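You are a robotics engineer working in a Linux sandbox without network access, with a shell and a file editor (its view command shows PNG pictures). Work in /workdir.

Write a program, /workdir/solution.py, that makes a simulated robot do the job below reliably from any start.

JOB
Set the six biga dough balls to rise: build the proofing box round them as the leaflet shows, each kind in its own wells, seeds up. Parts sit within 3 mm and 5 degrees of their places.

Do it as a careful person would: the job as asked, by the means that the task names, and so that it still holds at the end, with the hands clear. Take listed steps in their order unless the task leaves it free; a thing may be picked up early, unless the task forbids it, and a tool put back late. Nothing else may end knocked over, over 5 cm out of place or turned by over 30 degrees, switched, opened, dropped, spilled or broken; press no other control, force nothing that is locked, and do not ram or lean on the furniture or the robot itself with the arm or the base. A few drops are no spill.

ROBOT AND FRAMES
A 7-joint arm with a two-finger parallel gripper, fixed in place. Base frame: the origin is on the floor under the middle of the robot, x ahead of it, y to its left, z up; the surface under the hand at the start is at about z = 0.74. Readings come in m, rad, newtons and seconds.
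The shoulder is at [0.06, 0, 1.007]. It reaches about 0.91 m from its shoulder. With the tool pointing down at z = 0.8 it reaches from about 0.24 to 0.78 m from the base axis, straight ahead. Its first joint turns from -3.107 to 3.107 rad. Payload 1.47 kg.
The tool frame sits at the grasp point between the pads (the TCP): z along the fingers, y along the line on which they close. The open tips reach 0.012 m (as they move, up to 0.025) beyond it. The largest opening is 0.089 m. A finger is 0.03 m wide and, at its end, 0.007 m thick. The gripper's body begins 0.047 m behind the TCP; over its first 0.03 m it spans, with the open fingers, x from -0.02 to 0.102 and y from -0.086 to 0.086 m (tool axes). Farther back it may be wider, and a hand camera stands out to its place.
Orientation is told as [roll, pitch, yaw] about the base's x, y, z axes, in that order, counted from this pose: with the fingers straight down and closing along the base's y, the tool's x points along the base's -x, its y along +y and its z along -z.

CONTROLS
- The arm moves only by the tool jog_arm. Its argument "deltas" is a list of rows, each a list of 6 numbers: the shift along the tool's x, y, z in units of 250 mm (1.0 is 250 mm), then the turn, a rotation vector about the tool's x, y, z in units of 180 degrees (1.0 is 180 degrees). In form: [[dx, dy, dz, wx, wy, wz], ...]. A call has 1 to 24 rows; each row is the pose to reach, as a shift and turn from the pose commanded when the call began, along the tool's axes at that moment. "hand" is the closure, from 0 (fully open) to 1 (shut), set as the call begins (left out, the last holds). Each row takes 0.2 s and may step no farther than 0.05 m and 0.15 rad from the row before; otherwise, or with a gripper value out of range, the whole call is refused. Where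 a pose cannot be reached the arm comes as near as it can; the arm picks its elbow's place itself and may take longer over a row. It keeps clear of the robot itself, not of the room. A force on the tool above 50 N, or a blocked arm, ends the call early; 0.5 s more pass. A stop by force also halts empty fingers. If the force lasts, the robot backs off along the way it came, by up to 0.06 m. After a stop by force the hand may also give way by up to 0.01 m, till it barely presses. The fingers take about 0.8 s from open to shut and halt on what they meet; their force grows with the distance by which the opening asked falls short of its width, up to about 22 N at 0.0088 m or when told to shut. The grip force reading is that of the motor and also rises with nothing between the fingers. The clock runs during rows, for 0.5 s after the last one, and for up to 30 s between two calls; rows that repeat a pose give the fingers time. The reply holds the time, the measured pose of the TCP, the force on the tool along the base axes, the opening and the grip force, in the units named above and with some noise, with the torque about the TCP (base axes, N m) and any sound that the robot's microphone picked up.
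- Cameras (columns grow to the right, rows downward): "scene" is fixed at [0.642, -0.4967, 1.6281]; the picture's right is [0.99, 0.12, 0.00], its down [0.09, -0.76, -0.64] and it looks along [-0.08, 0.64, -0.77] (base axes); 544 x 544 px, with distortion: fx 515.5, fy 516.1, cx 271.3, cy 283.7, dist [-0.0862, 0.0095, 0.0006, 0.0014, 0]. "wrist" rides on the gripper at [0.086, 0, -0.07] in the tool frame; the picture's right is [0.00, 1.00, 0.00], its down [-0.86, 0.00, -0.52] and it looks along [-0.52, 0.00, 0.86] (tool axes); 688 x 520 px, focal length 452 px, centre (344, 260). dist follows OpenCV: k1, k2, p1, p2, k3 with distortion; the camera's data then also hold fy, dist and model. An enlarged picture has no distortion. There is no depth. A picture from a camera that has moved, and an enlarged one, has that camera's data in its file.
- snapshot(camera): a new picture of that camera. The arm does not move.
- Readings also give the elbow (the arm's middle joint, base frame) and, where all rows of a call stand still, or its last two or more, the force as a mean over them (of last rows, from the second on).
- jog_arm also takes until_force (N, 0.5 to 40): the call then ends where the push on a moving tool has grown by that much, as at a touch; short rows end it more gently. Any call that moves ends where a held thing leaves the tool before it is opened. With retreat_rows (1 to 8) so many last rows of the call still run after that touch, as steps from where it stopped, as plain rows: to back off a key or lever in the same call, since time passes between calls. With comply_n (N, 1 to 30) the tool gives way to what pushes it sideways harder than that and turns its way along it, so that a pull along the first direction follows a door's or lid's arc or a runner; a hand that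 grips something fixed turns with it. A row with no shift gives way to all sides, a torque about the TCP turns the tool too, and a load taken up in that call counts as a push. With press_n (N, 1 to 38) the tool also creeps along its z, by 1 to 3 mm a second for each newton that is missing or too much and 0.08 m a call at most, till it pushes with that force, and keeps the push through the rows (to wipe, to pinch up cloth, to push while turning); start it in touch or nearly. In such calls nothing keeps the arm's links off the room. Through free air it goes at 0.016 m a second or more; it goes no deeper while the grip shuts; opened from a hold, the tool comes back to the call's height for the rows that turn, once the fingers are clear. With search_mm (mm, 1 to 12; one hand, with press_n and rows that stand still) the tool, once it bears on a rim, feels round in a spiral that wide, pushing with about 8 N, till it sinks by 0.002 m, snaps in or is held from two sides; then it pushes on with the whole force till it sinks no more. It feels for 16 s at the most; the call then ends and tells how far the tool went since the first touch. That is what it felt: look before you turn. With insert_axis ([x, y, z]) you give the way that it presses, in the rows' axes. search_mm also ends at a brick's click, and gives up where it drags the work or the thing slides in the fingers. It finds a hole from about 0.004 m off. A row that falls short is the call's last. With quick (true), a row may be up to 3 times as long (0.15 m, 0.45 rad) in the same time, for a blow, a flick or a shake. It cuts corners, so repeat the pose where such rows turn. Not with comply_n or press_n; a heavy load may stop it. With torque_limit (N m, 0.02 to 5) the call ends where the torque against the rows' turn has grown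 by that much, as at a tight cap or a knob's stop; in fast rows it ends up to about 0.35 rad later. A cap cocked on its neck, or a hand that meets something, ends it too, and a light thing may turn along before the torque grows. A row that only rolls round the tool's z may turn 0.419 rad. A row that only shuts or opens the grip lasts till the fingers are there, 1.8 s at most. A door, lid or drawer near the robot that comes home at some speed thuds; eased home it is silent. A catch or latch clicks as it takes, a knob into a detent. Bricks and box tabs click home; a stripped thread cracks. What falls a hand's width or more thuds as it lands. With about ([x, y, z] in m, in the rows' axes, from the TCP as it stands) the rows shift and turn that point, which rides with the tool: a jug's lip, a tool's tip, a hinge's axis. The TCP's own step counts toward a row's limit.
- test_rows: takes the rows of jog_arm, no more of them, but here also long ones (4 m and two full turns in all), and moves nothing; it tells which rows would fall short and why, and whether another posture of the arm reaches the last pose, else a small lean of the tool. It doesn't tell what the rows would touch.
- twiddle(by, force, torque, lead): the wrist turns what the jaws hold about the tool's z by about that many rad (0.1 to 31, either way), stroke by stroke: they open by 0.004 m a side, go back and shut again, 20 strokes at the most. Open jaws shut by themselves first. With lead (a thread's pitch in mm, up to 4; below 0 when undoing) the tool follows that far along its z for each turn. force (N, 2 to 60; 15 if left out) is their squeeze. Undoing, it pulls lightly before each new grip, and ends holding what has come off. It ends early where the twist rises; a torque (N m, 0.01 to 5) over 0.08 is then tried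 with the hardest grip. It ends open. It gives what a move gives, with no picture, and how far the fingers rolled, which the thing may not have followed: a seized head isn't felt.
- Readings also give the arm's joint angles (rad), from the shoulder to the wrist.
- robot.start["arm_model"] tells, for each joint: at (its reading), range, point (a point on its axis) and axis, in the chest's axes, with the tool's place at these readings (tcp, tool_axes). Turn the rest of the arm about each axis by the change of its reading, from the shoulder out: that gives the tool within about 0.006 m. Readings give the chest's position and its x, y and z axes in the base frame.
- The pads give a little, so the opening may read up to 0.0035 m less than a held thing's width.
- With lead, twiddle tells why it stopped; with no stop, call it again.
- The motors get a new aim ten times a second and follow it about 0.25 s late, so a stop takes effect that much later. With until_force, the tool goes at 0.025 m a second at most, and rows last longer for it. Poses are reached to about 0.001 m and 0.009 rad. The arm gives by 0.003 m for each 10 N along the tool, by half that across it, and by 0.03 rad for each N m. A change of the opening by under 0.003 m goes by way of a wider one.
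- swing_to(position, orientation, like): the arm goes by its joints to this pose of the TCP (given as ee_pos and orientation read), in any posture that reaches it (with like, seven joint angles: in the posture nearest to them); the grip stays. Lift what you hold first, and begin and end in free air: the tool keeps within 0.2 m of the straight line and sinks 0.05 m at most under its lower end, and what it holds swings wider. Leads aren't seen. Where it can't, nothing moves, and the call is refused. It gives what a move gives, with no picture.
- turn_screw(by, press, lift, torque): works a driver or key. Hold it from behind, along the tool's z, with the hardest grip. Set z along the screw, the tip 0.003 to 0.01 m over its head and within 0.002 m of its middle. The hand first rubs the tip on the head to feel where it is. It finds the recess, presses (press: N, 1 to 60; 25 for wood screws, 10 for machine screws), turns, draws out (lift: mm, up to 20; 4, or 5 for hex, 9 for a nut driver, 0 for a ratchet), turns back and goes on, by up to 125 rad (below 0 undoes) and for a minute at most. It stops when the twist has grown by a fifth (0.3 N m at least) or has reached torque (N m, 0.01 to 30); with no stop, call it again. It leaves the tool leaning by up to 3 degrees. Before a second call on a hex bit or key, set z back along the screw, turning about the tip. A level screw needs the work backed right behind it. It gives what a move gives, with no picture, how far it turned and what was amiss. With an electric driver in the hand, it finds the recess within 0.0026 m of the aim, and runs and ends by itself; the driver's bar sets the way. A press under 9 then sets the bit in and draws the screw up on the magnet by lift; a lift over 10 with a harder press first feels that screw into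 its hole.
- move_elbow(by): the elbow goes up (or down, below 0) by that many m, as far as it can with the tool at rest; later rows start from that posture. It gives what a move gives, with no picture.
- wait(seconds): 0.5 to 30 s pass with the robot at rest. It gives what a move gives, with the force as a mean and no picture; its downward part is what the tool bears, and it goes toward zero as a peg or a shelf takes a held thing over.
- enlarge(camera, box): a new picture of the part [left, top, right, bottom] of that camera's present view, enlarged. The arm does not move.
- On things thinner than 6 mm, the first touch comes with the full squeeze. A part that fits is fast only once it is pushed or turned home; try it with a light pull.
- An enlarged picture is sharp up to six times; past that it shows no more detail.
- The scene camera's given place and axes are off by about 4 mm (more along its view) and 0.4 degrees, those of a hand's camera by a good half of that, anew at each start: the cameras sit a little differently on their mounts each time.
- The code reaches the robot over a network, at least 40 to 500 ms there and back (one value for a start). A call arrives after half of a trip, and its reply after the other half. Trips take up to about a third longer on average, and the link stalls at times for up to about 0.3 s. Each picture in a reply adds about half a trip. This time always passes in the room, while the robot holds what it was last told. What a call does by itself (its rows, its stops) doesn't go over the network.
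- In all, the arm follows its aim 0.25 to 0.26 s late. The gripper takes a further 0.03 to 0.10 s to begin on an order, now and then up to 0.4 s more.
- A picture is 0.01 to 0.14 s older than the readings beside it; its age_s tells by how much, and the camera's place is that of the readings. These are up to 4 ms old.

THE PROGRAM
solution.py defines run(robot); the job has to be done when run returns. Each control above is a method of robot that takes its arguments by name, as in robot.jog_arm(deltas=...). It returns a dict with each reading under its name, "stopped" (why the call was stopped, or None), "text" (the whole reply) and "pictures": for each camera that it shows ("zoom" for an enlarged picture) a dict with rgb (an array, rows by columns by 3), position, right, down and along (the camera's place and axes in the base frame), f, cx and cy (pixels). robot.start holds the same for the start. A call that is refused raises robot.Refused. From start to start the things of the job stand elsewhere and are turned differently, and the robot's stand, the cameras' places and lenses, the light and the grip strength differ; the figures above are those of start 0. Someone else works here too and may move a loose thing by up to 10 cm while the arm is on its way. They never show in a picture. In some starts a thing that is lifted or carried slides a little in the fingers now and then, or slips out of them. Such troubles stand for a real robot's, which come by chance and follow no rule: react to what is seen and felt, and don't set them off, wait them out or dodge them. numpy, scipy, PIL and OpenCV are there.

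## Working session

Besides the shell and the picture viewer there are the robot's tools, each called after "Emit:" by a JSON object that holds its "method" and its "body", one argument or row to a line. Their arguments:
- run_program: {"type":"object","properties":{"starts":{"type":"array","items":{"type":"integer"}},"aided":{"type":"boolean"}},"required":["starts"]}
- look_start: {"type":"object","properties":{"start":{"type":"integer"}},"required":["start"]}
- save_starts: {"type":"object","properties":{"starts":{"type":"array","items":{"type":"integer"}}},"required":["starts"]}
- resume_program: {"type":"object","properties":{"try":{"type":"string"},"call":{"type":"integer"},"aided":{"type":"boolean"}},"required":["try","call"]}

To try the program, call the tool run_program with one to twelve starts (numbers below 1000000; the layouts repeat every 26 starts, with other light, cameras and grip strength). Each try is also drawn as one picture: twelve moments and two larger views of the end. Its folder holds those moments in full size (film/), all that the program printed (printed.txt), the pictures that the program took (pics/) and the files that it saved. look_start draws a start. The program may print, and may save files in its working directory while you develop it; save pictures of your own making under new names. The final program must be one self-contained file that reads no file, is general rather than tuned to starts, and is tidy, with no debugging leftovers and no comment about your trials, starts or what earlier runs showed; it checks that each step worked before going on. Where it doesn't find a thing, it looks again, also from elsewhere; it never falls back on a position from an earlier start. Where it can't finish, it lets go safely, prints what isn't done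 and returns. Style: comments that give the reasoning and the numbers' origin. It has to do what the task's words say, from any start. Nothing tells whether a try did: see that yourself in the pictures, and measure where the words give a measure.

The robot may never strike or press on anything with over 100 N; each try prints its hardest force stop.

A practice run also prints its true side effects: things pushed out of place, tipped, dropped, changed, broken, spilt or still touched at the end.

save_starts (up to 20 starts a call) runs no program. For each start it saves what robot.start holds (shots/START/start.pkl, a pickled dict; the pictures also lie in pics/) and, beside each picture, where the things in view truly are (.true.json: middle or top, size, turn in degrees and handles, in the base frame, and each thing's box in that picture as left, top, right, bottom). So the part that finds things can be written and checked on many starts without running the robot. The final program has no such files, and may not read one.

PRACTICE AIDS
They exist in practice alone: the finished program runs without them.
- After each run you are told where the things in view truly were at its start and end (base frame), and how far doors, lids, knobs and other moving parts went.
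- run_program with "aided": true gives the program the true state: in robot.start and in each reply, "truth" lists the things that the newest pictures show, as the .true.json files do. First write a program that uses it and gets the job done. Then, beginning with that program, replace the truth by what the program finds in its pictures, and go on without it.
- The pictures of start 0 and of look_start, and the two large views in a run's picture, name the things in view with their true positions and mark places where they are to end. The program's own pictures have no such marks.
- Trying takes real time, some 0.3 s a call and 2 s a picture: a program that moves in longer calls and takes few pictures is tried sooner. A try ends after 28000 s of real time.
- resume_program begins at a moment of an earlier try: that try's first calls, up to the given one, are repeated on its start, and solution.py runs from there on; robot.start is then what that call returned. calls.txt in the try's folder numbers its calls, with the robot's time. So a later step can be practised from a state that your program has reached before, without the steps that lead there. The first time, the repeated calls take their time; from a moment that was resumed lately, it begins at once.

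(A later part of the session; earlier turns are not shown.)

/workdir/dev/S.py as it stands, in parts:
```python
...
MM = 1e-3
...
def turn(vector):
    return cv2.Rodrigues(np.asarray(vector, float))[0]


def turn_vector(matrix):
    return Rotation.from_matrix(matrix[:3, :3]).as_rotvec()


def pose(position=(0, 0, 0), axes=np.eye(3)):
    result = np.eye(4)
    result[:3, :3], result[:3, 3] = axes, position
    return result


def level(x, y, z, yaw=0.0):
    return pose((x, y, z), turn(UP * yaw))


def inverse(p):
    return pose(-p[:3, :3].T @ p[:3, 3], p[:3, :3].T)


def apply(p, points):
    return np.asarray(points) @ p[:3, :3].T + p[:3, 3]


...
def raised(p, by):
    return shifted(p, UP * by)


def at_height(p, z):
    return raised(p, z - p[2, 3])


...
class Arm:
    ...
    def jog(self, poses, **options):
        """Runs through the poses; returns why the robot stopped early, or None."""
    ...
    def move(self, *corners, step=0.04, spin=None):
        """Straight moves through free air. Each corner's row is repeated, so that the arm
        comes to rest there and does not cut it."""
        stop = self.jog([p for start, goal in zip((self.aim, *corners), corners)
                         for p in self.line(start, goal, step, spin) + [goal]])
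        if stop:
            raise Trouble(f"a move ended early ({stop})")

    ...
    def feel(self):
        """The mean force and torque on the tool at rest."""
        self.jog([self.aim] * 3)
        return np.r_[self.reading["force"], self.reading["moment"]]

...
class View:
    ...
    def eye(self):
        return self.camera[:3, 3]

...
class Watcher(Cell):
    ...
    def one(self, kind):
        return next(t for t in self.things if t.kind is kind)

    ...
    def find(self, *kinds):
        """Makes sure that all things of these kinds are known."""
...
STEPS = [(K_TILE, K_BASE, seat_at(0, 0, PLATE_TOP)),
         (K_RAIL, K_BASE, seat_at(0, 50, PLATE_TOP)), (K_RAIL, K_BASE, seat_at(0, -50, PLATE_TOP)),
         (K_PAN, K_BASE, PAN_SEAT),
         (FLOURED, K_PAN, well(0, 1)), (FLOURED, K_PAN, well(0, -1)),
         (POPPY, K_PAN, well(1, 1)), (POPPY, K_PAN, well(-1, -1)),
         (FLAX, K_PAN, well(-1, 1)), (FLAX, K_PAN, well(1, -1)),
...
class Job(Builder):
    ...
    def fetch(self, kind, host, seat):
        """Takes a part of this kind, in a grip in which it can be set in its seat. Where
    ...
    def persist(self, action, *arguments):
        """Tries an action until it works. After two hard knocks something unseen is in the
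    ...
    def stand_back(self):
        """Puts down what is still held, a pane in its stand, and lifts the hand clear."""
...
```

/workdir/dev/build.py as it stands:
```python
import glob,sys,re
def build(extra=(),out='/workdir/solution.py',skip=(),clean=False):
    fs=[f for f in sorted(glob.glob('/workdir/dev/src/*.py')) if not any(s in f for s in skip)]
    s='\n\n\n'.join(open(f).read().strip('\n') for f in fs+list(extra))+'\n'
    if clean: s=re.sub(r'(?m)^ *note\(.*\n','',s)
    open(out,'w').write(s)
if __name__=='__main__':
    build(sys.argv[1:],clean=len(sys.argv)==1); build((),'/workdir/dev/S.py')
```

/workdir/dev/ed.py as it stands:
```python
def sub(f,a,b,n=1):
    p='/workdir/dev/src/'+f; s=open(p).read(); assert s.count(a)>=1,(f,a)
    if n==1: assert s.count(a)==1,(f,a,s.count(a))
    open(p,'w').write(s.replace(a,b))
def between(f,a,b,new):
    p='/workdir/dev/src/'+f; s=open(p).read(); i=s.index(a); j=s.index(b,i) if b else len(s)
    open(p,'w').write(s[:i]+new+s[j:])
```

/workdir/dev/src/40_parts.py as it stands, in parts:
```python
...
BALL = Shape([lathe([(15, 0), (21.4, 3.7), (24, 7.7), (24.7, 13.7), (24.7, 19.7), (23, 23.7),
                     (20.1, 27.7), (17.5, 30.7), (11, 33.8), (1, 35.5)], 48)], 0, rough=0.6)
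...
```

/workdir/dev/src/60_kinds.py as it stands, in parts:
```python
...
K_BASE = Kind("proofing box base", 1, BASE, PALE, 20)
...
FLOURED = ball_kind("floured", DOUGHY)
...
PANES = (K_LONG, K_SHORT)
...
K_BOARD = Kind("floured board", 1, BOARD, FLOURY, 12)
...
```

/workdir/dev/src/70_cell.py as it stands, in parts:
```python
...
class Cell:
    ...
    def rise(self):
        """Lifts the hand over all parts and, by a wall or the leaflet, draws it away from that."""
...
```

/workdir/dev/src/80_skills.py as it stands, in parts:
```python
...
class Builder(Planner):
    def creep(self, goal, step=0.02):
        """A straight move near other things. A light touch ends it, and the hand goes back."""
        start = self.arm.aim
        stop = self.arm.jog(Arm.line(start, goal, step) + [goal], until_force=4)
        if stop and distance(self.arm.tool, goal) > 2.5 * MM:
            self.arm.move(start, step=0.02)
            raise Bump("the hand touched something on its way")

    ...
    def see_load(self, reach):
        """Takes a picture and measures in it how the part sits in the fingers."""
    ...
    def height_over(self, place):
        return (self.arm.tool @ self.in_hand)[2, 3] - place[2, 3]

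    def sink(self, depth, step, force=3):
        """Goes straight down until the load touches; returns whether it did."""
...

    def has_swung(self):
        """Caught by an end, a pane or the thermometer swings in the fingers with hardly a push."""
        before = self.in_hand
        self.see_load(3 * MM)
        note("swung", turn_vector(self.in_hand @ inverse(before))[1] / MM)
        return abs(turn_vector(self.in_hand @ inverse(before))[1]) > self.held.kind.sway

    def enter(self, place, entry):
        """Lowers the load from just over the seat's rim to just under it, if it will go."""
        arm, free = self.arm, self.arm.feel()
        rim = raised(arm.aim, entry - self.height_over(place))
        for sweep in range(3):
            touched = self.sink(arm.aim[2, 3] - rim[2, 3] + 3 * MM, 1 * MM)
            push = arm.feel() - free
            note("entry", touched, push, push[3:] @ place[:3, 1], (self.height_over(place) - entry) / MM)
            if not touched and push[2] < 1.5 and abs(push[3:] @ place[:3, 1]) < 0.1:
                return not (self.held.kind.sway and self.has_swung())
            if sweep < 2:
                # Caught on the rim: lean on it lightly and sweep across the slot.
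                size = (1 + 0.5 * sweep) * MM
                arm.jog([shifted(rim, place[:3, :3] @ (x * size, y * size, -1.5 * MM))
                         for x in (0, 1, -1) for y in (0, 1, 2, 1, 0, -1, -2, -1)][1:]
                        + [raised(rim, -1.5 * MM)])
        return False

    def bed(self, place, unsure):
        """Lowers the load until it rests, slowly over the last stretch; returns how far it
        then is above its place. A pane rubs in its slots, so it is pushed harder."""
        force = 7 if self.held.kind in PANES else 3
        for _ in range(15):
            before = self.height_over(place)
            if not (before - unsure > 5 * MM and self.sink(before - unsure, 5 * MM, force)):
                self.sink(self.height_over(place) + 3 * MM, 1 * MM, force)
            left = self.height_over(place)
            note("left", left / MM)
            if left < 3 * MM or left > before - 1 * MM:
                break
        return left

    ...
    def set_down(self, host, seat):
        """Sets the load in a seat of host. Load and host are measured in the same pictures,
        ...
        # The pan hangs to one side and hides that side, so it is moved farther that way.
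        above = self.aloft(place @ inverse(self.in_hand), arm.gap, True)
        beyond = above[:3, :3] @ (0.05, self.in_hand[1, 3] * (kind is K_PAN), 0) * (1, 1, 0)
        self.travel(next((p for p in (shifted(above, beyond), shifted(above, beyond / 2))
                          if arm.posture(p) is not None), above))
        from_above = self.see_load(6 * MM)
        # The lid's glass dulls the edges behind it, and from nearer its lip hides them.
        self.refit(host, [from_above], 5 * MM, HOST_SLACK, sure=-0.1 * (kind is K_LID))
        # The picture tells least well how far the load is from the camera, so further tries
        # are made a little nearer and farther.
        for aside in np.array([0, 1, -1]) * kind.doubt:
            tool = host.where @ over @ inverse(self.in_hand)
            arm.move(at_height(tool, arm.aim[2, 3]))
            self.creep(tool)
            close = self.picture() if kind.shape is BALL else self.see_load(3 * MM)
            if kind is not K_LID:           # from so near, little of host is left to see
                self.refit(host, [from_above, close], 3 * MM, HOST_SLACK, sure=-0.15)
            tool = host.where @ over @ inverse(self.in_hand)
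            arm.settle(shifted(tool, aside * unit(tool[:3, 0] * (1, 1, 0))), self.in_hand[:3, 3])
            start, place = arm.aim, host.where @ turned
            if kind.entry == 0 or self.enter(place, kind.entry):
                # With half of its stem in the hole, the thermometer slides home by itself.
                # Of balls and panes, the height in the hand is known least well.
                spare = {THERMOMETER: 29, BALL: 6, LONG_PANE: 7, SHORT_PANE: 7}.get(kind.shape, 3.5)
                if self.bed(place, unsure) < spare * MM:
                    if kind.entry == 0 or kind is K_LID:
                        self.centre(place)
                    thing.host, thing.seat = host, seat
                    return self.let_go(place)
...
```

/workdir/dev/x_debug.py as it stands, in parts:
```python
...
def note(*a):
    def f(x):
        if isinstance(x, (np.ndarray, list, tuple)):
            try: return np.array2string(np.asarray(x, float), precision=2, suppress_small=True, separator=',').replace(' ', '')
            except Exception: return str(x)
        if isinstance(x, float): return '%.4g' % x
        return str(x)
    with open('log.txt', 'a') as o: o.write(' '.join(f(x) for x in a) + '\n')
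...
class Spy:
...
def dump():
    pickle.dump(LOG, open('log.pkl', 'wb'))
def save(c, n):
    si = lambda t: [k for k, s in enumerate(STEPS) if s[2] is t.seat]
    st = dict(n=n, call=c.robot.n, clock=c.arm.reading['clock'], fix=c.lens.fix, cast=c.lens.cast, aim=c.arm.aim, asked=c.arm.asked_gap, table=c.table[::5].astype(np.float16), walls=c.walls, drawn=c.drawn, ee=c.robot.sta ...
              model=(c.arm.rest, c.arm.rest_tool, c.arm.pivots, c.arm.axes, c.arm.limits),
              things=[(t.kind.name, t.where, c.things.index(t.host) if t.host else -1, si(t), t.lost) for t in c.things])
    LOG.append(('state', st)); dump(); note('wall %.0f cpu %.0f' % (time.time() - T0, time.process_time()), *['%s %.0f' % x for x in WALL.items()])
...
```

```bash
cd /workdir/dev; cat src/40_parts.py src/60_kinds.py src/20_arm.py
```

```text
# Sizes in mm, measured on the parts with the hand's camera. Each part's origin is the
# middle of its underside, with x along its length.
CORNERS = ((1, 1), (-1, 1), (-1, -1), (1, -1))
PLATE_TOP, POST_TOP, LID_TOP, BAR_LEVEL = 20.0, 118.0, 123.0, 89.5


def mirrored(x, y):
    """A rectangle of the first quadrant, repeated in all four."""
    return [(sx * np.array(x), sy * np.array(y)) for sx, sy in CORNERS]


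def make_base():
    """Plate and posts. Each post has two slots between thin lips."""
    tops = (mirrored((109.5, 123), (79.5, 93))
            + mirrored((102.5, 109.5), (79.5, 82.3)) + mirrored((102.5, 109.5), (88.7, 93))
            + mirrored((109.5, 112.3), (72.5, 79.5)) + mirrored((118.7, 123), (72.5, 79.5)))
    solids = [block((-123.2, 123.2), (-93.2, 93.2), (0, PLATE_TOP), 1.3)]
    solids += [block(x, y, (PLATE_TOP, POST_TOP)) for x, y in tops]
    rim = [(102.5, 93), (102.5, 88.7), (109.5, 88.7), (109.5, 82.3), (102.5, 82.3),
           (102.5, 79.5), (109.5, 79.5), (109.5, 72.5), (112.3, 72.5), (112.3, 79.5),
           (118.7, 79.5), (118.7, 72.5), (123, 72.5), (123, 93)]
    marks = [marked(np.array(rim) * (sx, sy), POST_TOP, sx * sy) for sx, sy in CORNERS]
    seat = [(84.5, 38.5), (101, 38.5), (101, 61.5), (84.5, 61.5), (84.5, 57.7), (97, 57.7),
            (97, 42.3), (84.5, 42.3)]
    corner = [(61, 12), (65, 12), (65, 32), (45, 32), (45, 28), (61, 28)]
    for (rim, top), (sx, sy) in itertools.product(((seat, 29.7), (corner, 25.7)), CORNERS):
        marks.append(marked(np.array(rim) * (sx, sy), top, sx * sy))
    return Shape(solids, (0.5, 0, 0.5), marks, outlined=1)


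def make_pan():
    """A floor, a thin wall, and a ring round each well. The metal mirrors the room, so only
    the flat tops of wall and rings, which are always bright, are used as edges."""
    solids = [block((-101, 101), (-71, 71), (0, 3))]
    for s in (1, -1):
        solids += [block((-100, 100), (s * 71, s * 73), (0, 23.7)),
                   block((s * 101, s * 103), (-70, 70), (0, 23.7))]
    marks = []
    for out, sign in ((2.1, 1), (-0.1, -1)):
        for s in (1, -1):
            marks += [marked(s * np.array([(88, 71 + out), (-88, 71 + out)]), 23.7, sign, False),
                      marked(s * np.array([(101 + out, -58), (101 + out, 58)]), 23.7, sign, False)]
    for x, y in itertools.product((-WELL_X, 0, WELL_X), (-WELL_Y, WELL_Y)):
        solids.append(lathe([(28, 3), (28, 8.4)], 12, x, y))
        marks += [marked(circle(27.9, x, y), 8.4), marked(circle(25.9, x, y), 8.4, -1)]
    return Shape(solids, GREY, marks, outlined=0)


def make_pane(length, edge_on=False):
    """The blue bars along the top and the sides; the glass between them can hardly be seen.
    Seen edge on, as in the hand, the whole pane looks blue.

    Seen from above, only the lower ends and the dark seams between the bars tell where the
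    pane is lengthwise. They are short, so they are counted several times."""
    x, y = length / 2, (-2.5, 2.5)
    bars = [block((-x, x), y, (0 if edge_on else BAR_LEVEL, 98))]
    bars += [block((s * x, s * (x - 12)), y, (0, 98)) for s in (-1, 1) if not edge_on]
    ends = [marked([(s * x, -2), (s * x, 2)], 0, s, False) for s in (1, -1)]
    seams = [marked([(at + 0.2 * s, -2), (at + 0.2 * s, 2)], 98, -s, False)
             for at in (x - 12, 12 - x) for s in (1, -1)]
    return Shape(bars, BLUE, 6 * ends, 3 * seams, bulk=[block((-x, x), (-1, 1), (0, 98))])


def make_lid():
    """The blue frame, with a bevel down to the glass, and the knob's pale top with its hole.
    A lip 9 mm deep under the frame drops into the box."""
    rings = [(np.array(CORNERS) * (x, y), z) for x, y, z in
             ((123.2, 93.1, 9), (123.2, 93.1, 13.75), (105, 75, 13.75), (103.4, 73.4, 13))]
    bars = [Solid(np.array([(*ring[k + j], z) for j in (-1, 0) for ring, z in rings]) * MM)
            for k in range(4)]
    knob = [marked(circle(17.1), KNOB_TOP), marked(circle(3.25), KNOB_TOP - 2, -1)]
    bulk = [block((-109, 109), (-79, 79), (0, 13)), lathe([(17.2, 13), (17.2, KNOB_TOP)])]
    return Shape(bars, BLUE, shades=3 * knob, bulk=bulk, rough=0.4)


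WELL_X, WELL_Y, WELL_FLOOR, PAN_LEVEL, KNOB_TOP = 64.2, 33.0, 4.0, 40.0, 37.4
BASE, PAN, LID = make_base(), make_pan(), make_lid()
LONG_PANE, SHORT_PANE = make_pane(217), make_pane(157)
EDGE_ON = {LONG_PANE: make_pane(217, True), SHORT_PANE: make_pane(157, True)}
TILE = Shape([block((-60, 60), (-27, 27), (0, 17), 0.9)], (1, -1, 0), rough=0.3)
RAIL = Shape([block((-96, 96), (-7, 7), (0, 20), 0.6)], (1, 0, -1))
ON_SIDE = pose((0, 10 * MM, 7 * MM), turn((90 * DEG, 0, 0)))        # a rail that has fallen over
BALL = Shape([lathe([(15, 0), (21.4, 3.7), (24, 7.7), (24.7, 13.7), (24.7, 19.7), (23, 23.7),
                     (20.1, 27.7), (17.5, 30.7), (11, 33.8), (1, 35.5)], 48)], 0, rough=0.6)
THERMOMETER = Shape([lathe([(0.9, 0), (2.5, 2.3), (2.5, 58.5)], 16),
                     lathe([(19.6, 58.5), (21, 60), (21, 70.5), (19.2, 71.8)], 48)],
                    0, shades=[marked(circle(19.1), 71.8)])
THERMOMETER_HEAD = np.array([0, 0, 65]) * MM
BLOCK = Shape([block((-24, 24), (-24, 24), (0, 65))], (1, -1, 0))
RACK = Shape([block((-58, 58), (-76, 76), (0, 32))], (1, 0, -1), rough=1.5)
BOARD = Shape([block((-120, 120), (-77.5, 77.5), (0, 12))], (1, -1, 0))
LEAFLET = Shape([Solid(np.array([(x, y, z) for x in (-210, 210)
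                                 for y, z in ((-96, 0), (38, 265), (96, 0))]) * MM)],
                (1, -1, 1), spacing=8)

# --------------------------------------------------------------------------------------
# Kinds of things, and how each is held
# --------------------------------------------------------------------------------------

class Grip:
    """A way to hold a part: the tool's pose in the part's frame, and the width held.

    The pads' middle line runs through point, and the tips end that far beyond it (mm).
    A hand that leans outward reaches farther, so a light part may be taken with the pads
    askew by some degrees; it turns flat to them as it comes free."""

    def __init__(self, point, beyond, width, yaw, pitch=0, roll=0, askew=0, cost=0.0):
        axes = tool_axes(yaw * DEG, pitch * DEG) @ turn((roll * DEG, 0, 0))
        self.width, self.cost = width * MM, cost + bool(askew) + abs(askew) / 10
        depth = beyond * MM - tip_depth(self.width)
        self.tool = pose(np.array(point) * MM + depth * axes[:, 2], axes)
        pivot = pose((0, 0, -depth))
        self.taking = self.tool @ pivot @ pose(axes=turn((askew * DEG, 0, 0))) @ inverse(pivot)
        # The openings with which the fingers come and go; there is little room in the box.
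        self.coming, self.going = self.width + 10 * MM, self.width + 4 * MM
        self.steepest = 58 * DEG            # leaning farther, the wrist comes near the table


def cross_grips(offsets, z, beyonds, width, askews):
    """Grips across a long part. offsets tell how far from its middle, towards the camera;
    the first is the best, as the camera then sees an end and the part hangs level."""
    return [Grip((-s * offset, 0, z), beyond, width, 90 - 90 * s, pitch, askew=askew,
                 cost=0.2 * (beyonds[0] - beyond) + abs(pitch) / 6 + abs(offset - offsets[0]) / 20)
            for offset, s, beyond, pitch, askew
            in itertools.product(offsets, (1, -1), beyonds, (0, 18, -18), askews)]


def rail_grips():
    """Those for a rail on its side only serve to roll it upright: see Job.right_rail."""
    grips = cross_grips((24, 50, -10), 14, (4, 2), 14, ASKEW)
    for yaw in (0, np.pi):
        frame = level(0, 0, 0, yaw) @ inverse(ON_SIDE)
        for grip in cross_grips((42, 60), 7, (4, 2), 20, ASKEW[:7]):
            grip.tool, grip.taking = frame @ grip.tool, frame @ grip.taking
            grip.going, grip.steepest = grip.width + 12 * MM, 65 * DEG
            grips.append(grip)
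    return grips


ASKEW = (0, 5, -5, 9, -9, 13, -13, 17, -17, 21, -21)

# Tints as ranges of log(red / green) and log(blue / green), both less the table's, and of
# how speckled the surface is. Measured on the parts, with a margin.
SPECK = 5.5 * MM            # the size of the dough's specks between the seeds
ANY = (-9, 9)
GREEN = ((-0.09, 0.08), (-0.1, 0.1), ANY)
PALE = ((0.09, 0.23), (0.11, 0.3), ANY)
STEELY = ((0.03, 0.23), (0.05, 0.33), ANY)      # steel also mirrors some of the table
WOODEN = ((0.24, 0.55), (-0.4, 0.03), ANY)
FLOURY = ((0.1, 0.5), (-0.3, 0.27), ANY)
BRICK_RED = ((0.57, 1), (-0.35, 0), ANY)
SKY_BLUE = ((-0.5, -0.08), (0.15, 0.55), ANY)
DOUGHY = ((0.1, 0.24), (0.02, 0.22), (-9, 0.04))
BLUE_SEEDS = ((0.09, 0.25), (0.11, 0.36), (0.07, 9))
BROWN_SEEDS = ((0.27, 0.65), (-0.18, 0.15), (0.07, 9))


class Kind:
    """What is known of a kind of thing; lengths are given in mm.

    count   how many there are
    face    the height at which its tint shows from above
    turns   how many turns about its z leave it the same
    entry   how deep it goes into its seat
    doubt   how far a picture may misjudge its distance when it is held
    droop   how far its end may sink on the way, should it swing in the fingers
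    sway    how far it may seem to swing as it enters, without being caught (mrad)
    levels  the heights over the table at which it may stand
    floor   the height at which it comes to lie if it falls into the box
    The slacks tell how far a picture may correct its pose at rest and in the hand (mm, mrad)."""

    def __init__(self, name, count, shape, tint, face, grips=(), turns=2, entry=0, doubt=0.7,
                 droop=0, sway=0, levels=(0,), floor=None, rest_slack=(8, 8, 1, 2, 2, 80),
                 hand_slack=(4, 0.7, 3, 8, 60, 8)):
        self.name, self.count, self.shape, self.grips = name, count, shape, grips
        self.tint, self.sway = tint, sway * MM
        self.face, self.entry, self.doubt, self.droop = np.array([face, entry, doubt, droop]) * MM
        self.levels, self.floor = TABLE + np.array(levels) * MM, floor and TABLE + floor * MM
        self.turns = [level(0, 0, 0, 2 * np.pi * k / turns) for k in range(turns)]
        self.rest_slack, self.hand_slack = np.array(rest_slack) * MM, np.array(hand_slack) * MM

    def proof(self, where):
        """The support that tells it from look-alikes."""
        if self.shape is BALL:
            return 0.45 if in_box(where) else 0.53
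        # Lying down, so small a shape as the thermometer fits much by chance.
        return 0.6 if self.shape is THERMOMETER and tilt_of(where) > 30 * DEG else 0.45


class Thing:
    def __init__(self, kind):
        self.kind, self.where = kind, np.eye(4)
        self.home = self.where              # where it last stood on the table
        self.lost = True                    # where is not to be trusted
        self.tumbled = False                # it has left the hand elsewhere than in its seat
        self.host = self.seat = None        # the thing that it has been set in, and its place there

    def rides_on(self, other):
        return self.host is not None and (self.host is other or self.host.rides_on(other))

    @property
    def cloud(self):
        return apply(self.where, self.kind.shape.cloud)


def ball_kind(name, tint):
    """Steep grips, through the ball's middle, serve to turn an overturned one up again."""
    heights = ((12, 0, 0), (16, 0, 0.3), (18.5, 0, 1), (18.5, 11, 1.3), (18.5, -11, 1.3))
    holds = [(z, pitch, roll, cost) for pitch in (0, 12, 24, 30, 36, 45, -12, -24)
             for z, roll, cost in heights]
    holds += [(17.5, s * pitch, 0, 2) for pitch in range(45, 181, 10) for s in (1, -1)]
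    grips = [Grip((0, 0, z), 3, 48, yaw, pitch, roll, cost=cost)
             for yaw in range(0, 360, 15) for z, pitch, roll, cost in holds]
    return Kind(f"{name} dough ball", 2, BALL, tint, 26, grips, turns=24, levels=(6,), floor=48,
                rest_slack=(8, 8, 8, 0, 0, 0))


def thermometer_grips():
    """The head is held by its rim, leaning so that the camera sees the stem from the side.
    Past 45 degrees the camera would look level, and misjudge how the stem hangs towards it.

    Where the head lies flat, on the block or on its face, only the pads' lower corners reach
    down to the rim. Held by its faces it cannot go into the lid, but it can be fetched from
    far out."""
    grips = []
    for yaw in range(0, 360, 15):
        heading = turn(UP * yaw * DEG)
        grips += [Grip((0, 0, 65), beyond, 42, yaw, -lean, cost=(11 - beyond) / 4)
                  for lean in (0, 15, 27, 36, 45, 60, 72, 90, 105, 120) for beyond in (11, 7)]
        for lean in (15, 27, 36, 45, 54):
            # The middle of the tips, with the corner 5 mm past the axis and 2 mm clear.
            out, up = 16 * np.cos(lean * DEG) - 5, 16 * np.sin(lean * DEG) + 2
            grips.append(Grip(heading @ (out, 0, 71.8 - up), 0, 42, yaw, lean - 180, cost=2.5))
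            if lean <= 45:
                grips.append(Grip(heading @ (out, 0, 58.5 + up), 0, 42, yaw, -lean, cost=2.5))
        for roll, askew in itertools.product((90, -90), (0, 12, -12, 22, -22, 32, -32)):
            grips.append(Grip(heading @ (0, 13 * np.sign(roll), 65), 8, 13, yaw, roll=roll,
                              askew=askew, cost=1))
    return grips


def pane_kind(name, shape):
    """The camera stands 86 mm out from the fingers and has to see the pane's end face. Grips
    nearer to the end, or leaning along the pane, reach farther where the stand is askew."""
    half = shape.box[1, 0] / MM
    grips = [Grip((s * (from_end - half), 0, 92), 18, 5, 90 - 90 * s, pitch, cost=cost)
             for from_end, pitch, cost in ((72, 0, 0), (48, 0, 0.5), (48, -18, 1)) for s in (1, -1)]
    return Kind(name, 2, shape, SKY_BLUE, 94, grips, entry=98, sway=14, levels=(8,),
                rest_slack=(8, 8, 1, 20, 4, 80), hand_slack=(3, 0.7, 2, 3, 60, 3))


K_BASE = Kind("proofing box base", 1, BASE, PALE, 20)
K_TILE = Kind("terracotta warming tile", 1, TILE, BRICK_RED, 14,
              cross_grips((0, 14, -14, 28, -28), 11, (7, 4), 54, ASKEW[:5]), entry=6, floor=22)
K_RAIL = Kind("wooden rail", 2, RAIL, WOODEN, 14, rail_grips(), entry=10, droop=15, floor=24)
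K_PAN = Kind("roll pan", 1, PAN, PALE, 20,
             [Grip((x, s * 72, 9), 0, 2, yaw, cost=abs(x) / 30)
              for x in (0, -30, 30) for s in (1, -1) for yaw in (0, 180)],
             droop=35, floor=40, hand_slack=(4, 1.5, 3, 60, 40, 15))
FLOURED = ball_kind("floured", DOUGHY)
POPPY = ball_kind("poppy seed", BLUE_SEEDS)
FLAX = ball_kind("flax seed", BROWN_SEEDS)
SEEDED = (POPPY, FLAX)
K_LONG = pane_kind("long side pane", LONG_PANE)
K_SHORT = pane_kind("short side pane", SHORT_PANE)
PANES = (K_LONG, K_SHORT)
K_LID = Kind("proofing box lid", 1, LID, SKY_BLUE, 13,
             [Grip((0, 0, 28), 10.5 - abs(pitch) / 6, 34.4, yaw, pitch,
                   cost=0.3 * (yaw % 180 == 0) + abs(pitch) / 10)
              for yaw in range(0, 360, 90) for pitch in (0, 18, -18)],
             entry=8, floor=116, hand_slack=(4, 1, 3, 20, 60, 60))
K_THERMOMETER = Kind("dial thermometer", 1, THERMOMETER, STEELY, 68, thermometer_grips(),
                     turns=24, entry=58.5, doubt=3, sway=140, levels=(-47, 6.5), floor=76,
                     rest_slack=(8, 8, 4, 150, 150, 150), hand_slack=(4, 1, 4, 40, 150, 40))
K_RACK = Kind("pane stand", 1, RACK, None, 32)      # hidden by the panes, and told by them
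K_BLOCK = Kind("thermometer block", 1, BLOCK, WOODEN, 45, turns=4)
K_BOARD = Kind("floured board", 1, BOARD, FLOURY, 12)
K_LEAFLET = Kind("leaflet", 1, LEAFLET, PALE, 10, turns=1)

# The order in which things are looked for: those found first rule out look-alikes.
KINDS = (K_BASE, K_PAN, K_LID, K_TILE, K_LEAFLET, K_LONG, K_SHORT, K_RACK, K_RAIL,
         POPPY, FLAX, K_BOARD, FLOURED, K_BLOCK, K_THERMOMETER)


# --------------------------------------------------------------------------------------
# The arm
# --------------------------------------------------------------------------------------

FULL_GAP = 0.0888
SHIFT_STEP, TURN_STEP = 1 * MM, 0.009     # how finely the arm can be moved (data sheet)


def whole_steps(values, step):
    """Rounds to whole steps, a little towards zero so that noise causes no hunting."""
    return np.sign(values) * np.floor(np.abs(values) / step + 0.42) * step


def tip_depth(gap):
    """How far the finger tips stand beyond the TCP. The fingers swing on links, so the
    depth follows a circle through 12 mm (open) and 25 mm (nearly shut)."""
    return 0.0253 - 0.053 + np.sqrt(0.053 ** 2 - (gap / 2 - 0.0093) ** 2)


def wrist_of(tool):
    return tool[:3, 3] - 0.25 * tool[:3, 2]


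def tool_pose(reading):
    angles = Rotation.from_euler("xyz", reading["orientation"])
    return pose(reading["ee_pos"], angles.as_matrix() @ FINGERS_DOWN)


class Arm:
    """Moves the tool to poses given in the base frame."""

    def __init__(self, robot):
        self.robot = robot
        self.reading = robot.start
        self.aim = self.tool               # the pose last commanded; jog rows count from it
        self.asked_gap = self.gap
        self.knocks = 0                    # how often the robot has stopped at a hard push
        model = robot.start["arm_model"]
        chest = pose(robot.start["chest position"], np.transpose(robot.start["chest axes"]))
        self.rest = np.array(model["at"])
        self.rest_tool = pose(apply(chest, model["tcp"]), self.tool[:3, :3])
        self.pivots = apply(chest, model["point"])
        self.axes = unit(np.array(model["axis"]) @ chest[:3, :3].T)
        self.limits = np.array(model["range"])

    @property
    def tool(self):
        return tool_pose(self.reading)

    @property
    def gap(self):
        return self.reading["finger_gap"]

    @property
    def joints(self):
        return np.array(self.reading["joint angles"])

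    def bearing(self, point):
        """Direction and distance of a point from the shoulder, seen from above."""
        d = np.asarray(point)[:2] - self.pivots[0, :2]
        return np.arctan2(d[1], d[0]), np.hypot(*d)

    def forward(self, joints):
        """The tool's pose and the 6 x 7 Jacobian at these joint angles."""
        link, axes, pivots = np.eye(4), np.empty((7, 3)), np.empty((7, 3))
        for k, change in enumerate(joints - self.rest):
            axes[k], pivots[k] = link[:3, :3] @ self.axes[k], apply(link, self.pivots[k])
            r = turn(self.axes[k] * change)
            link = link @ pose(self.pivots[k] - r @ self.pivots[k], r)
        tool = link @ self.rest_tool
        return tool, np.vstack([np.cross(axes, tool[:3, 3] - pivots).T, axes.T])

    def posture(self, goal, spare=0.1):
        """Joint angles for a pose with the elbow straight up, or None.

        The joints must have spare (rad) to their ends, to the stretched arm (joint 4 at 0.4)
        and to the straight wrist (joint 6 at 0), so that small corrections remain possible."""
        wrist = wrist_of(goal)
        if np.linalg.norm(wrist - self.pivots[0]) > 0.76:
            return None
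        heading, _ = self.bearing(wrist)
        q = np.array([heading, 0.4, 0, 1.6, 0, 1.2, wrap(heading - yaw_of(goal) - np.pi)])
        free = [0, 1, 3, 4, 5, 6]
        for _ in range(20):
            tool, jacobian = self.forward(q)
            error = np.r_[goal[:3, 3] - tool[:3, 3], turn_vector(goal @ inverse(tool))]
            if np.abs(error).max() < 3e-4:
                q[6] = wrap(q[6])
                margins = np.r_[q - self.limits[:, 0], self.limits[:, 1] - q,
                                (q[3] - 0.4) / 2, q[5] / 1.5]
                return q if margins.min() > spare else None
            j = jacobian[:, free]
            step = np.linalg.solve(j.T @ j + 1e-5 * np.eye(6), j.T @ error)
            q[free] += step * min(1, 0.5 / np.abs(step).max())
        return None

    def within_reach(self, goal):
        """The pose, leaning outward (or inward, if near) as far as the arm needs to get there."""
        heading, radius = self.bearing(goal[:3, 3])
        for lean in np.arange(0, 25, 3) * DEG * np.sign(radius - 0.4):
            leaning = pose(goal[:3, 3], turn(turn(UP * heading) @ (0, -lean, 0)) @ goal[:3, :3])
            if self.posture(leaning, 0.2) is not None:
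                return leaning
        return goal

    def read(self, reply):
        self.reading = reply
        self.knocks += "passed its limit" in (reply["stopped"] or "")

    def jog(self, poses, **options):
        """Runs through the poses; returns why the robot stopped early, or None."""
        for first in range(0, len(poses), 20):
            part = poses[first:first + 20]
            local = [inverse(self.aim) @ p for p in part]
            rows = [np.r_[p[:3, 3] / 0.25, turn_vector(p) / np.pi].tolist() for p in local]
            self.read(self.robot.jog_arm(deltas=rows, **options))
            start, self.aim = self.aim, part[-1]
            if (self.reading["stopped"] or distance(self.aim, self.tool) > 6 * MM
                    or angle_between(self.aim, self.tool) > 0.05):
                # After a touch the robot aims at how far it got along its way; after any
                # other stop, at where it stands.
                way = unit(self.aim[:3, 3] - start[:3, 3])
                got = shifted(start, way * (way @ (self.tool - start)[:3, 3]))
                self.aim = got if "row's line" in self.reading["text"] else self.tool
                return self.reading["stopped"] or "the arm fell short"
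        return None

    @staticmethod
    def line(start, goal, step=0.04, spin=None):
        """Poses along the straight way to the goal, eased at both ends.

        spin is the turn about the vertical, where the short way round is not wanted."""
        spin = wrap(yaw_of(goal) - yaw_of(start)) if spin is None else spin
        lean = turn_vector(turn(-UP * spin) @ goal[:3, :3] @ start[:3, :3].T)
        rows = max(distance(start, goal) / step, (abs(spin) + np.linalg.norm(lean)) / 0.14)
        speeds = np.ones(max(int(np.ceil(rows)), 1))
        if len(speeds) > 2:
            speeds = np.r_[0.5, speeds[1:], 0.5]
        return [pose(start[:3, 3] + s * (goal[:3, 3] - start[:3, 3]),
                     turn(UP * spin * s) @ turn(lean * s) @ start[:3, :3])
                for s in np.cumsum(speeds) / speeds.sum()]

    def move(self, *corners, step=0.04, spin=None):
        """Straight moves through free air. Each corner's row is repeated, so that the arm
        comes to rest there and does not cut it."""
        stop = self.jog([p for start, goal in zip((self.aim, *corners), corners)
                         for p in self.line(start, goal, step, spin) + [goal]])
        if stop:
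            raise Trouble(f"a move ended early ({stop})")

    def settle(self, goal, point, tries=3):
        """Brings a point that rides with the tool, and the tool's axes, as near to goal as the
        drives allow. They move in whole steps, so the aim is changed by whole steps too."""
        for _ in range(tries):
            spin = whole_steps(turn_vector(goal @ inverse(self.tool)), TURN_STEP)
            turned = pose(self.tool[:3, 3], turn(spin) @ self.tool[:3, :3])
            shift = whole_steps(apply(goal, point) - apply(turned, point), SHIFT_STEP)
            note("settle", (apply(goal, point) - apply(self.tool, point)) / MM, turn_vector(goal @ inverse(self.tool)) / MM)
            if not (spin.any() or shift[:2].any() or abs(shift[2]) > SHIFT_STEP):
                break
            self.move(pose(self.aim[:3, 3] + shift, turn(spin) @ self.aim[:3, :3]))

    def feel(self):
        """The mean force and torque on the tool at rest."""
        self.jog([self.aim] * 3)
        return np.r_[self.reading["force"], self.reading["moment"]]

    def spin_to(self, goal):
        """The turn about the vertical that keeps the last joint inside its range."""
        q = self.posture(goal)
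        if q is None:
            raise Trouble("a pose is out of reach")
        short = wrap(yaw_of(goal) - yaw_of(self.aim))
        swept = self.bearing(goal[:3, 3])[0] - self.bearing(self.aim[:3, 3])[0]
        wanted = swept - (q[6] - self.joints[6])
        return wanted + wrap(short - wanted)

    def swing(self, goal):
        """A move by the joints, which also brings the elbow back up."""
        q = self.posture(goal)
        if q is None:
            raise Trouble("a pose is out of reach")
        angles = Rotation.from_matrix(goal[:3, :3] @ FINGERS_DOWN).as_euler("xyz")
        self.read(self.robot.swing_to(position=goal[:3, 3].tolist(), orientation=angles.tolist(),
                                      like=q.tolist()))
        self.aim = goal
        if self.reading["stopped"] or distance(self.tool, goal) > 4 * MM:
            self.aim = self.tool
            raise Trouble(f"a swing ended early ({self.reading['stopped']})")

    def set_gap(self, gap):
        self.asked_gap = max(gap, 0)
        self.jog([self.aim], hand=float(np.clip(1 - gap / FULL_GAP, 0, 1)))
```

```bash
cd /workdir/dev; cat x_debug.py x_run.py; cat res.py; ls ../runs | tail -30; cat t115.py
```

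```text
import pickle, time, traceback
LOG = []
def note(*a):
    def f(x):
        if isinstance(x, (np.ndarray, list, tuple)):
            try: return np.array2string(np.asarray(x, float), precision=2, suppress_small=True, separator=',').replace(' ', '')
            except Exception: return str(x)
        if isinstance(x, float): return '%.4g' % x
        return str(x)
    with open('log.txt', 'a') as o: o.write(' '.join(f(x) for x in a) + '\n')
SHAPES = {id(v): k for k, v in list(globals().items()) if isinstance(v, Shape)}
_fit = fit
def fit(shape, where, views, slack, *a, **k):
    r = _fit(shape, where, views, slack, *a, **k)
    fr = k.get('frame', a[2] if len(a) > 2 else None)
    fr = where if fr is None else fr
    d = inverse(fr) @ r.where @ inverse(where) @ fr
    if not QUIET:
        note('  fit', SHAPES.get(id(getattr(shape, 'parts', [[shape]])[0][0])), [getattr(v, 'n', -1) for v in views], 'd', d[:3, 3] / MM, turn_vector(d) / MM, 'sup %.2f %.2f' % (r.support, r.firm), 'at', r.where[:3, 3] / MM, '%.2f' % (yaw_of(r.where) / DEG))
        LOG.append(('fit', SHAPES.get(id(getattr(shape, 'parts', [[shape]])[0][0])), where, r.where, [getattr(v, 'n', -1) for v in views], views[0].lens.fix.copy(), r.support, fr, slack))
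    return r
_search = search
def search(shape, where, views, spans, *a, **k):
    r = _search(shape, where, views, spans, *a, **k)
    if not QUIET:
        note('  search', SHAPES.get(id(getattr(shape, 'parts', [[shape]])[0][0])), [getattr(v, 'n', -1) for v in views], 'd', (r.where - where)[:3, 3] / MM, 'sup %.2f %.2f' % (r.support, r.firm), 'at', r.where[:3, 3] / MM)
        LOG.append(('fit', SHAPES.get(id(getattr(shape, 'parts', [[shape]])[0][0])), where, r.where, [getattr(v, 'n', -1) for v in views], views[0].lens.fix.copy(), r.support, where, spans))
    return r
QUIET = False; WALL = {}; T0 = time.time()
class Spy:
    limit = 150
    def __init__(s, robot):
        s.r, s.n, s.start, s.Refused, s.truth = robot, 0, robot.start, robot.Refused, {}
        s.keep(robot.start)
        if 'arm_model' not in s.start: note('no arm model'); s.start = {**s.start, 'arm_model': MODEL}
    def keep(s, r):
        for t in r.get('truth', []): s.truth[(t['name'], tuple(np.round(t['centre'], 2)))] = t
    def __getattr__(s, name):
        def call(**k):
            s.n += 1
            if s.n > s.limit: raise SystemError('call limit')
            t0 = time.time(); r = getattr(s.r, name)(**k); s.keep(r); s.last = r
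            WALL[name] = WALL.get(name, 0) + time.time() - t0
            if name in ('snapshot', 'enlarge'): note('#%d' % s.n, name, k)
            else:
                o = {a: b for a, b in k.items() if a not in ('deltas', 'like', 'position', 'orientation')}
                extra = [l for l in r['text'].split('\n') if any(w in l.lower() for w in ('sound', 'heard', 'short', 'left the', 'thud', 'click'))]
                note('#%d' % s.n, '%.1f' % r['clock'], name, len(k.get('deltas', [])), o or '', np.array(r['ee_pos']) / MM, 'F', r['force'], r['moment'], 'gap %.1f/%.0fN' % (r['finger_gap'] / MM, r['gripper_force']), 'q3 %.2f' % r['joint angles'][2], (r['stopped'] or '')[:70], *extra)
            return r
        return call
_picture = Cell.picture
def picture(self, *a, **k):
    v = _picture(self, *a, **k); v.n = self.robot.n; v.truth = self.robot.last.get('truth')
    LOG.append(('view', v.n, v.tool, v.gap, v.truth))
    return v
Cell.picture = picture
def dump():
    pickle.dump(LOG, open('log.pkl', 'wb'))
def save(c, n):
    si = lambda t: [k for k, s in enumerate(STEPS) if s[2] is t.seat]
    st = dict(n=n, call=c.robot.n, clock=c.arm.reading['clock'], fix=c.lens.fix, cast=c.lens.cast, aim=c.arm.aim, asked=c.arm.asked_gap, table=c.table[::5].astype(np.float16), walls=c.walls, drawn=c.drawn, ee=c.robot.start['ee_pos'],
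              model=(c.arm.rest, c.arm.rest_tool, c.arm.pivots, c.arm.axes, c.arm.limits),
              things=[(t.kind.name, t.where, c.things.index(t.host) if t.host else -1, si(t), t.lost) for t in c.things])
    LOG.append(('state', st)); dump(); note('wall %.0f cpu %.0f' % (time.time() - T0, time.process_time()), *['%s %.0f' % x for x in WALL.items()])
def restore(c, st):
    a = c.arm; a.rest, a.rest_tool, a.pivots, a.axes, a.limits = st["model"]
    c.lens.fix, c.lens.cast, c.table = st['fix'], st['cast'], st['table'].astype(float); c.walls = st.get('walls', c.walls); c.drawn = st.get('drawn', 0); c.arm.aim = st['aim']; c.arm.asked_gap = st['asked']
    names = [x[0] for x in st['things']]; ts = sorted(c.things, key=lambda t: names.index(t.kind.name))
    for t, (k, w, h, si, lost) in zip(ts, st['things']):
        t.home = w; t.where, t.host, t.seat, t.lost = w, ts[h] if h >= 0 else None, STEPS[si[0]][2] if si else None, lost
def resume(c):
    restore(c, STATE); c.robot.n = STATE['call'] - 1; c.robot.start = {**c.robot.start, 'ee_pos': STATE['ee']}
    return STATE['n']


def run(robot):
    robot = Spy(robot)
    try: job(robot)
    except Exception: print(traceback.format_exc()[-500:])
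    dump()
def job(robot):
    c = Job(robot); first = 0
    if robot.start['clock'] > 1:
        first = resume(c)
    else:
        c.persist(c.get_ready)
        print('lost', [t.kind.name for t in c.things if t.lost])
    LOG.append(('lens', c.lens.fix))
    try:
        for n, step in list(enumerate(STEPS))[first:LAST]:
            if n in SKIP: continue
            note('=====', n, step[0].name, 'after call', robot.n); save(c, n); robot.limit = robot.n + 320
            c.step(*step)
        save(c, LAST)
        if LAST == 16:
            note('=====', 16, 'lid', 'after call', robot.n); robot.limit = robot.n + 200; n = 16
            c.persist(c.true_up, K_LID, LID_SEAT, K_THERMOMETER)
        print('DONE', robot.n)
    except Trouble as t:
        print('GIVE UP at', n, t)
    robot.limit = 1e9
    c.stand_back()
LAST = 16; SKIP = ()
import sys,pickle,glob,numpy as np
sys.path.insert(0,'/workdir/dev')
from build import build
d=glob.glob('/workdir/runs/'+sys.argv[1]+'*')[0]; n=int(sys.argv[2]); last=int(sys.argv[3]) if len(sys.argv)>3 else 16
drv=sys.argv[4] if len(sys.argv)>4 else 'dev/x_run.py'
st=[e[1] for e in pickle.load(open(d+'/log.pkl','rb')) if e[0]=='state' and e[1]['n']==n][0]
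model=pickle.load(open('/workdir/shots/0/start.pkl','rb'))['arm_model']
open('/tmp/x_state.py','w').write('STATE = pickle.loads(%r)\nMODEL = %r\nLAST = %d\n'%(pickle.dumps(st),model,last))
build(['dev/x_debug.py',drv,'/tmp/x_state.py']); build((),'/workdir/dev/S.py')
print(d,'call',st['call']-1,st['clock'])
037_start253
037_start255
037_start256
037_start258
038_start239
039_start256
040_start260
040_start261
040_start262
040_start263
040_start264
040_start265
040_start266
040_start267
040_start268
040_start269
040_start270
040_start271
041_start272
041_start273
041_start274
041_start275
041_start276
041_start277
041_start278
041_start279
041_start280
041_start286
041_start292
041_start293
import sys,re,time,collections
sys.path.insert(0,'dev')
from rl import *
from st import cell
import S; S.note=lambda *a:None
np.set_printoptions(precision=1)
if len(sys.argv)>1:
    for k in PANES: k.hand_slack=np.array(eval(sys.argv[1]))*MM
import re
th,piv=float(sys.argv[2]),sys.argv[3]; E=[]
src=open('dev/S.py').read(); f=src[src.index('def make_pane'):src.index('def make_lid')].replace('(-2.5, 2.5)','(-%g, %g)'%(th,th)); exec(f,S.__dict__); S.EDGE_ON[LONG_PANE]=S.make_pane(217,True)
import textwrap; f=textwrap.dedent(src[src.index('    def see_load'):src.index('    def height_over')]).replace('- 10 * MM','- %s * MM'%piv); exec(f,S.__dict__); Job.see_load=S.see_load
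for run,step in [('041_start273',10),('041_start276',10),('041_start280',10),('037_start255',10),('041_start292',11),('041_start292',10),('041_start293',10),('041_start278',11),('037_start256',10)]:
    r=Run(run); c=cell(r.dir,step); t=open(r.dir+'/log.txt').read().split('===== %d'%step)[1].split('=====')[0]
    t0=t[:t.index('\nentry')]; g=int(re.findall(r"#(\d+) \S+ jog_arm 1 \{'hand': 1.0",t0)[-1])
    where=[e[3] for e in r.fits if e[1]=='LONG_PANE' and e[4][-1]<g][-1]
    ns=[e[1] for e in r.V if e[1]>g][:4]; pre=[e for e in r.V if e[1]<g][-1][2]
    grip=min(K_LONG.grips,key=lambda q:distance(backed(where@q.taking,.04),pre)+angle_between(where@q.taking,pre))
    c.held=c.one(K_LONG); c.in_hand=inverse(grip.tool); c.holds=lambda:True
    (run,step,'pitch',round(lean_of(grip.tool)/DEG))
    for n,reach in zip(ns,(6,6,3,3)):
        v=r.view(n); c.picture=lambda:v; c.see_load(reach*MM); w=v.tool@c.in_hand; mid=apply(w,(0,0,.049))
        T=min([q for q in v.truth if q['name']=='long side pane'],key=lambda q:np.linalg.norm(q['centre']-mid))
        old=[e for e in r.fits if e[4]==[n] and e[1] in(None,'LONG_PANE')][0][3]
        R=levelled(v.tool)[:3,:3]; nrm=c.in_hand[:3,1]*np.sign(c.in_hand[1,1])
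        if n>ns[1]: E.append(np.r_[(mid-T['centre'])@R/MM,tilt_of(w)/DEG-[T[k] for k in T if 'tilt' in k][0]])
        ('  ',n,'err',(mid-T['centre'])@R/MM,'old',(apply(old,(0,0,.049))-T['centre'])@R/MM,'tilt %.1f'%(tilt_of(w)/DEG),[T[k] for k in T if 'tilt' in k],'yaw/roll in hand',nrm[::2]/MM,'y %.1f'%(c.in_hand[1,3]/MM))
E=np.array(E); print(sys.argv[1:],'mean',E.mean(0),'sd',E.std(0),'max',np.abs(E).max(0),'pitched x',E[[0,1,4,5,6,7],0])
```

```bash
cd /workdir/dev; cat > /tmp/e1.py <<'EOF'
from ed import *
sub('40_parts.py','''    Seen edge on, as in the hand, the whole pane looks blue.
''','''    Seen edge on, as in the hand, the whole pane looks blue, and its bevels make it look thinner.
''')
sub('40_parts.py','x, y = length / 2, (-2.5, 2.5)','x, y = length / 2, (-2.42, 2.42) if edge_on else (-2.5, 2.5)')
sub('60_kinds.py','''entry=98, sway=14, levels=(8,),
                rest_slack=(8, 8, 1, 20, 4, 80), hand_slack=(3, 0.7, 2, 3, 60, 3))''','''entry=98, doubt=0, sway=16, levels=(8,),
                rest_slack=(8, 8, 1, 20, 4, 80), hand_slack=(1.5, 0.7, 1, 3, 60, 3))''')
between('80_skills.py','    def has_swung(self):','    def enter(','''    def has_swung(self, extra=0.0):
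        """Caught by an end, a pane or the thermometer swings in the fingers with hardly a push."""
        before = self.in_hand
        self.see_load(3 * MM)
        note("swung", turn_vector(self.in_hand @ inverse(before))[1] / MM)
        return abs(turn_vector(self.in_hand @ inverse(before))[1]) > self.held.kind.sway + extra

''')
sub('80_skills.py','''    def bed(self, place, unsure):''','''    def thread(self, place, end):
        """Enters a pane with this end (1 or -1) 10 mm lower than the other. That corner starts
        midway along its slot, where it has 3 mm of play, and is waggled until it is in. Slid
        up to the slot's end, it then leaves all the play to the other corner."""
        arm, kind = self.arm, self.held.kind
        half, rim = kind.shape.box[1, 0], raised(place, kind.entry)
        corner, tilt = pose((end * half, 0, 0)), pose(axes=turn((0, end * 5 * MM / half, 0)))

        def tool_at(along, across, depth):
            return (rim @ pose(np.array([end * along, across, -depth]) * MM)
                    @ corner @ tilt @ inverse(corner) @ inverse(self.in_hand))

        upright = raised(arm.aim, kind.entry - self.height_over(place) - 8 * MM)
        arm.move(tool_at(-3, 0, -3))
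        arm.jog([tool_at(-3, 1.5 * np.sin(np.pi * depth), depth) for depth in np.arange(-2, 4.1, 0.25)])
        arm.move(tool_at(1, 0, 5))
        arm.settle(tool_at(1, 0, 5), apply(self.in_hand, (-end * half, 0, 0)))
        touched = self.sink(8 * MM, 1 * MM, 5)
        if self.has_swung(extra=20 * MM) or touched:
            return False
        arm.move(upright)
        return True

    def enter_pane(self, place, caught):
        """Straight down at first; after that, leading with the end that was caught. The rim's
        height may be misjudged, so the pane also has to go on for 6 mm without swinging."""
        note("pane try", caught)
        if not (self.thread(place, caught) if caught else self.enter(place)):
            return False
        touched = self.sink(6 * MM, 1.5 * MM, 7)
        return not (self.has_swung() or touched)

    def bed(self, place, unsure):''')
sub('80_skills.py','''    def enter(self, place, entry):
        """Lowers the load from just over the seat's rim to just under it, if it will go."""
        arm, free = self.arm, self.arm.feel()''','''    def enter(self, place):
        """Lowers the load from just over the seat's rim to just under it, if it will go."""
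        arm, entry, free = self.arm, self.held.kind.entry, self.arm.feel()''')
sub('80_skills.py','''            start, place = arm.aim, host.where @ turned
            if kind.entry == 0 or self.enter(place, kind.entry):''','''            start, place, hanging = arm.aim, host.where @ turned, self.in_hand
            if (self.enter_pane(place, caught) if kind in PANES
                    else kind.entry == 0 or self.enter(place)):''')
sub('80_skills.py','''            arm.move(start, step=0.02)
            if kind.shape is BALL or''','''            caught = 1 if (inverse(hanging) @ self.in_hand)[2, 0] > 0 else -1
            arm.move(at_height(arm.aim, start[2, 3] + 5 * MM * (kind in PANES)), step=0.02)
            if kind.shape is BALL or''')
sub('80_skills.py','''        # The picture tells least well how far''','''        caught = 0                          # the end of the load that rose in the last try
        # The picture tells least well how far''')
EOF
PYTHONPATH=. python3 /tmp/e1.py
cat > x_pane.py <<'EOF'


class Seated(Exception): pass
def run(robot):
    robot = Spy(robot)
    try: job(robot)
    except Exception: print(traceback.format_exc()[-500:])
    dump()
def job(robot):
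    c = Job(robot); c.persist(c.get_ready); robot.limit = 1e9
    print('lost', [t.kind.name for t in c.things if t.lost])
    print([(t.kind.name[:3], (t.where[:2, 3] / MM).round().tolist()) for t in c.things if t.kind in (FLOURED, K_BOARD)])
    rng = np.random.default_rng(int(abs(c.one(K_BASE).where[0, 3]) * 1e5))
    let_go, settle, thread = c.let_go, c.arm.settle, c.thread
    B = [np.eye(4)]; inside = [False]
    def seated(place): raise Seated()
    def biased(goal, point, tries=3): return settle(goal if inside[0] else B[0] @ goal, point, tries)
    def bthread(place, end):
        inside[0] = True
        try: return thread(B[0] @ place, end)
        finally: inside[0] = False
    c.arm.settle, c.thread = biased, bthread
    save(c, 10)
    for n, trials in ((10, 6), (12, 4)):
        kind, hk, seat = STEPS[n]; host = c.one(hk)
        c.persist(lambda: (c.find(K_BASE, kind), c.fetch(kind, host, seat)))
        for k in range(trials):
            b = rng.uniform(-1, 1, 3) * (2.2, 0.8, 6) * (k > 0)
            f = host.where @ seat; B[0] = f @ level(b[0] * MM, b[1] * MM, 0, b[2] * MM) @ inverse(f)
            note('=====', n, 'trial', k, b)
            c.let_go = seated if k < trials - 1 else let_go
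            try:
                c.set_down(host, seat); note('RESULT ok')
            except Seated: note('RESULT ok'); c.rise()
            except Trouble as t:
                note('RESULT', t); B[0] = np.eye(4)
                try: c.set_down(host, seat); note('RESULT ok2')
                except Seated: note('RESULT ok2'); c.rise()
    note('wall', time.time() - T0)
    c.stand_back()
EOF
cd ..; python3 dev/build.py dev/x_debug.py dev/x_pane.py; awk 'length>100' dev/src/80_skills.py | grep -v note; grep -n "def rise" -A14 dev/src/70_cell.py
```

```text
        arm.jog([tool_at(-3, 1.5 * np.sin(np.pi * depth), depth) for depth in np.arange(-2, 4.1, 0.25)])
110:    def rise(self):
111-        """Lifts the hand over all parts and, by a wall or the leaflet, draws it away from that."""
112-        arm, cloud = self.arm, self.obstacles()
113-        up = self.aloft(arm.aim, arm.gap, True)
114-        if distance(up, arm.aim) > 2 * MM:
115-            arm.move(up, step=0.025)
116-
117-        def room(tool):
118-            return self.room(tool, arm.gap if self.held else FULL_GAP, cloud, True)
119-
120-        if room(up) < 11 * MM:
121-            around = [shifted(up, (*way, 0.01)) for way in circle(0.045, sides=12)]
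122-            arm.move(max([up] + [p for p in around if arm.posture(p) is not None], key=room))
123-
124-    def travel(self, goal):
```

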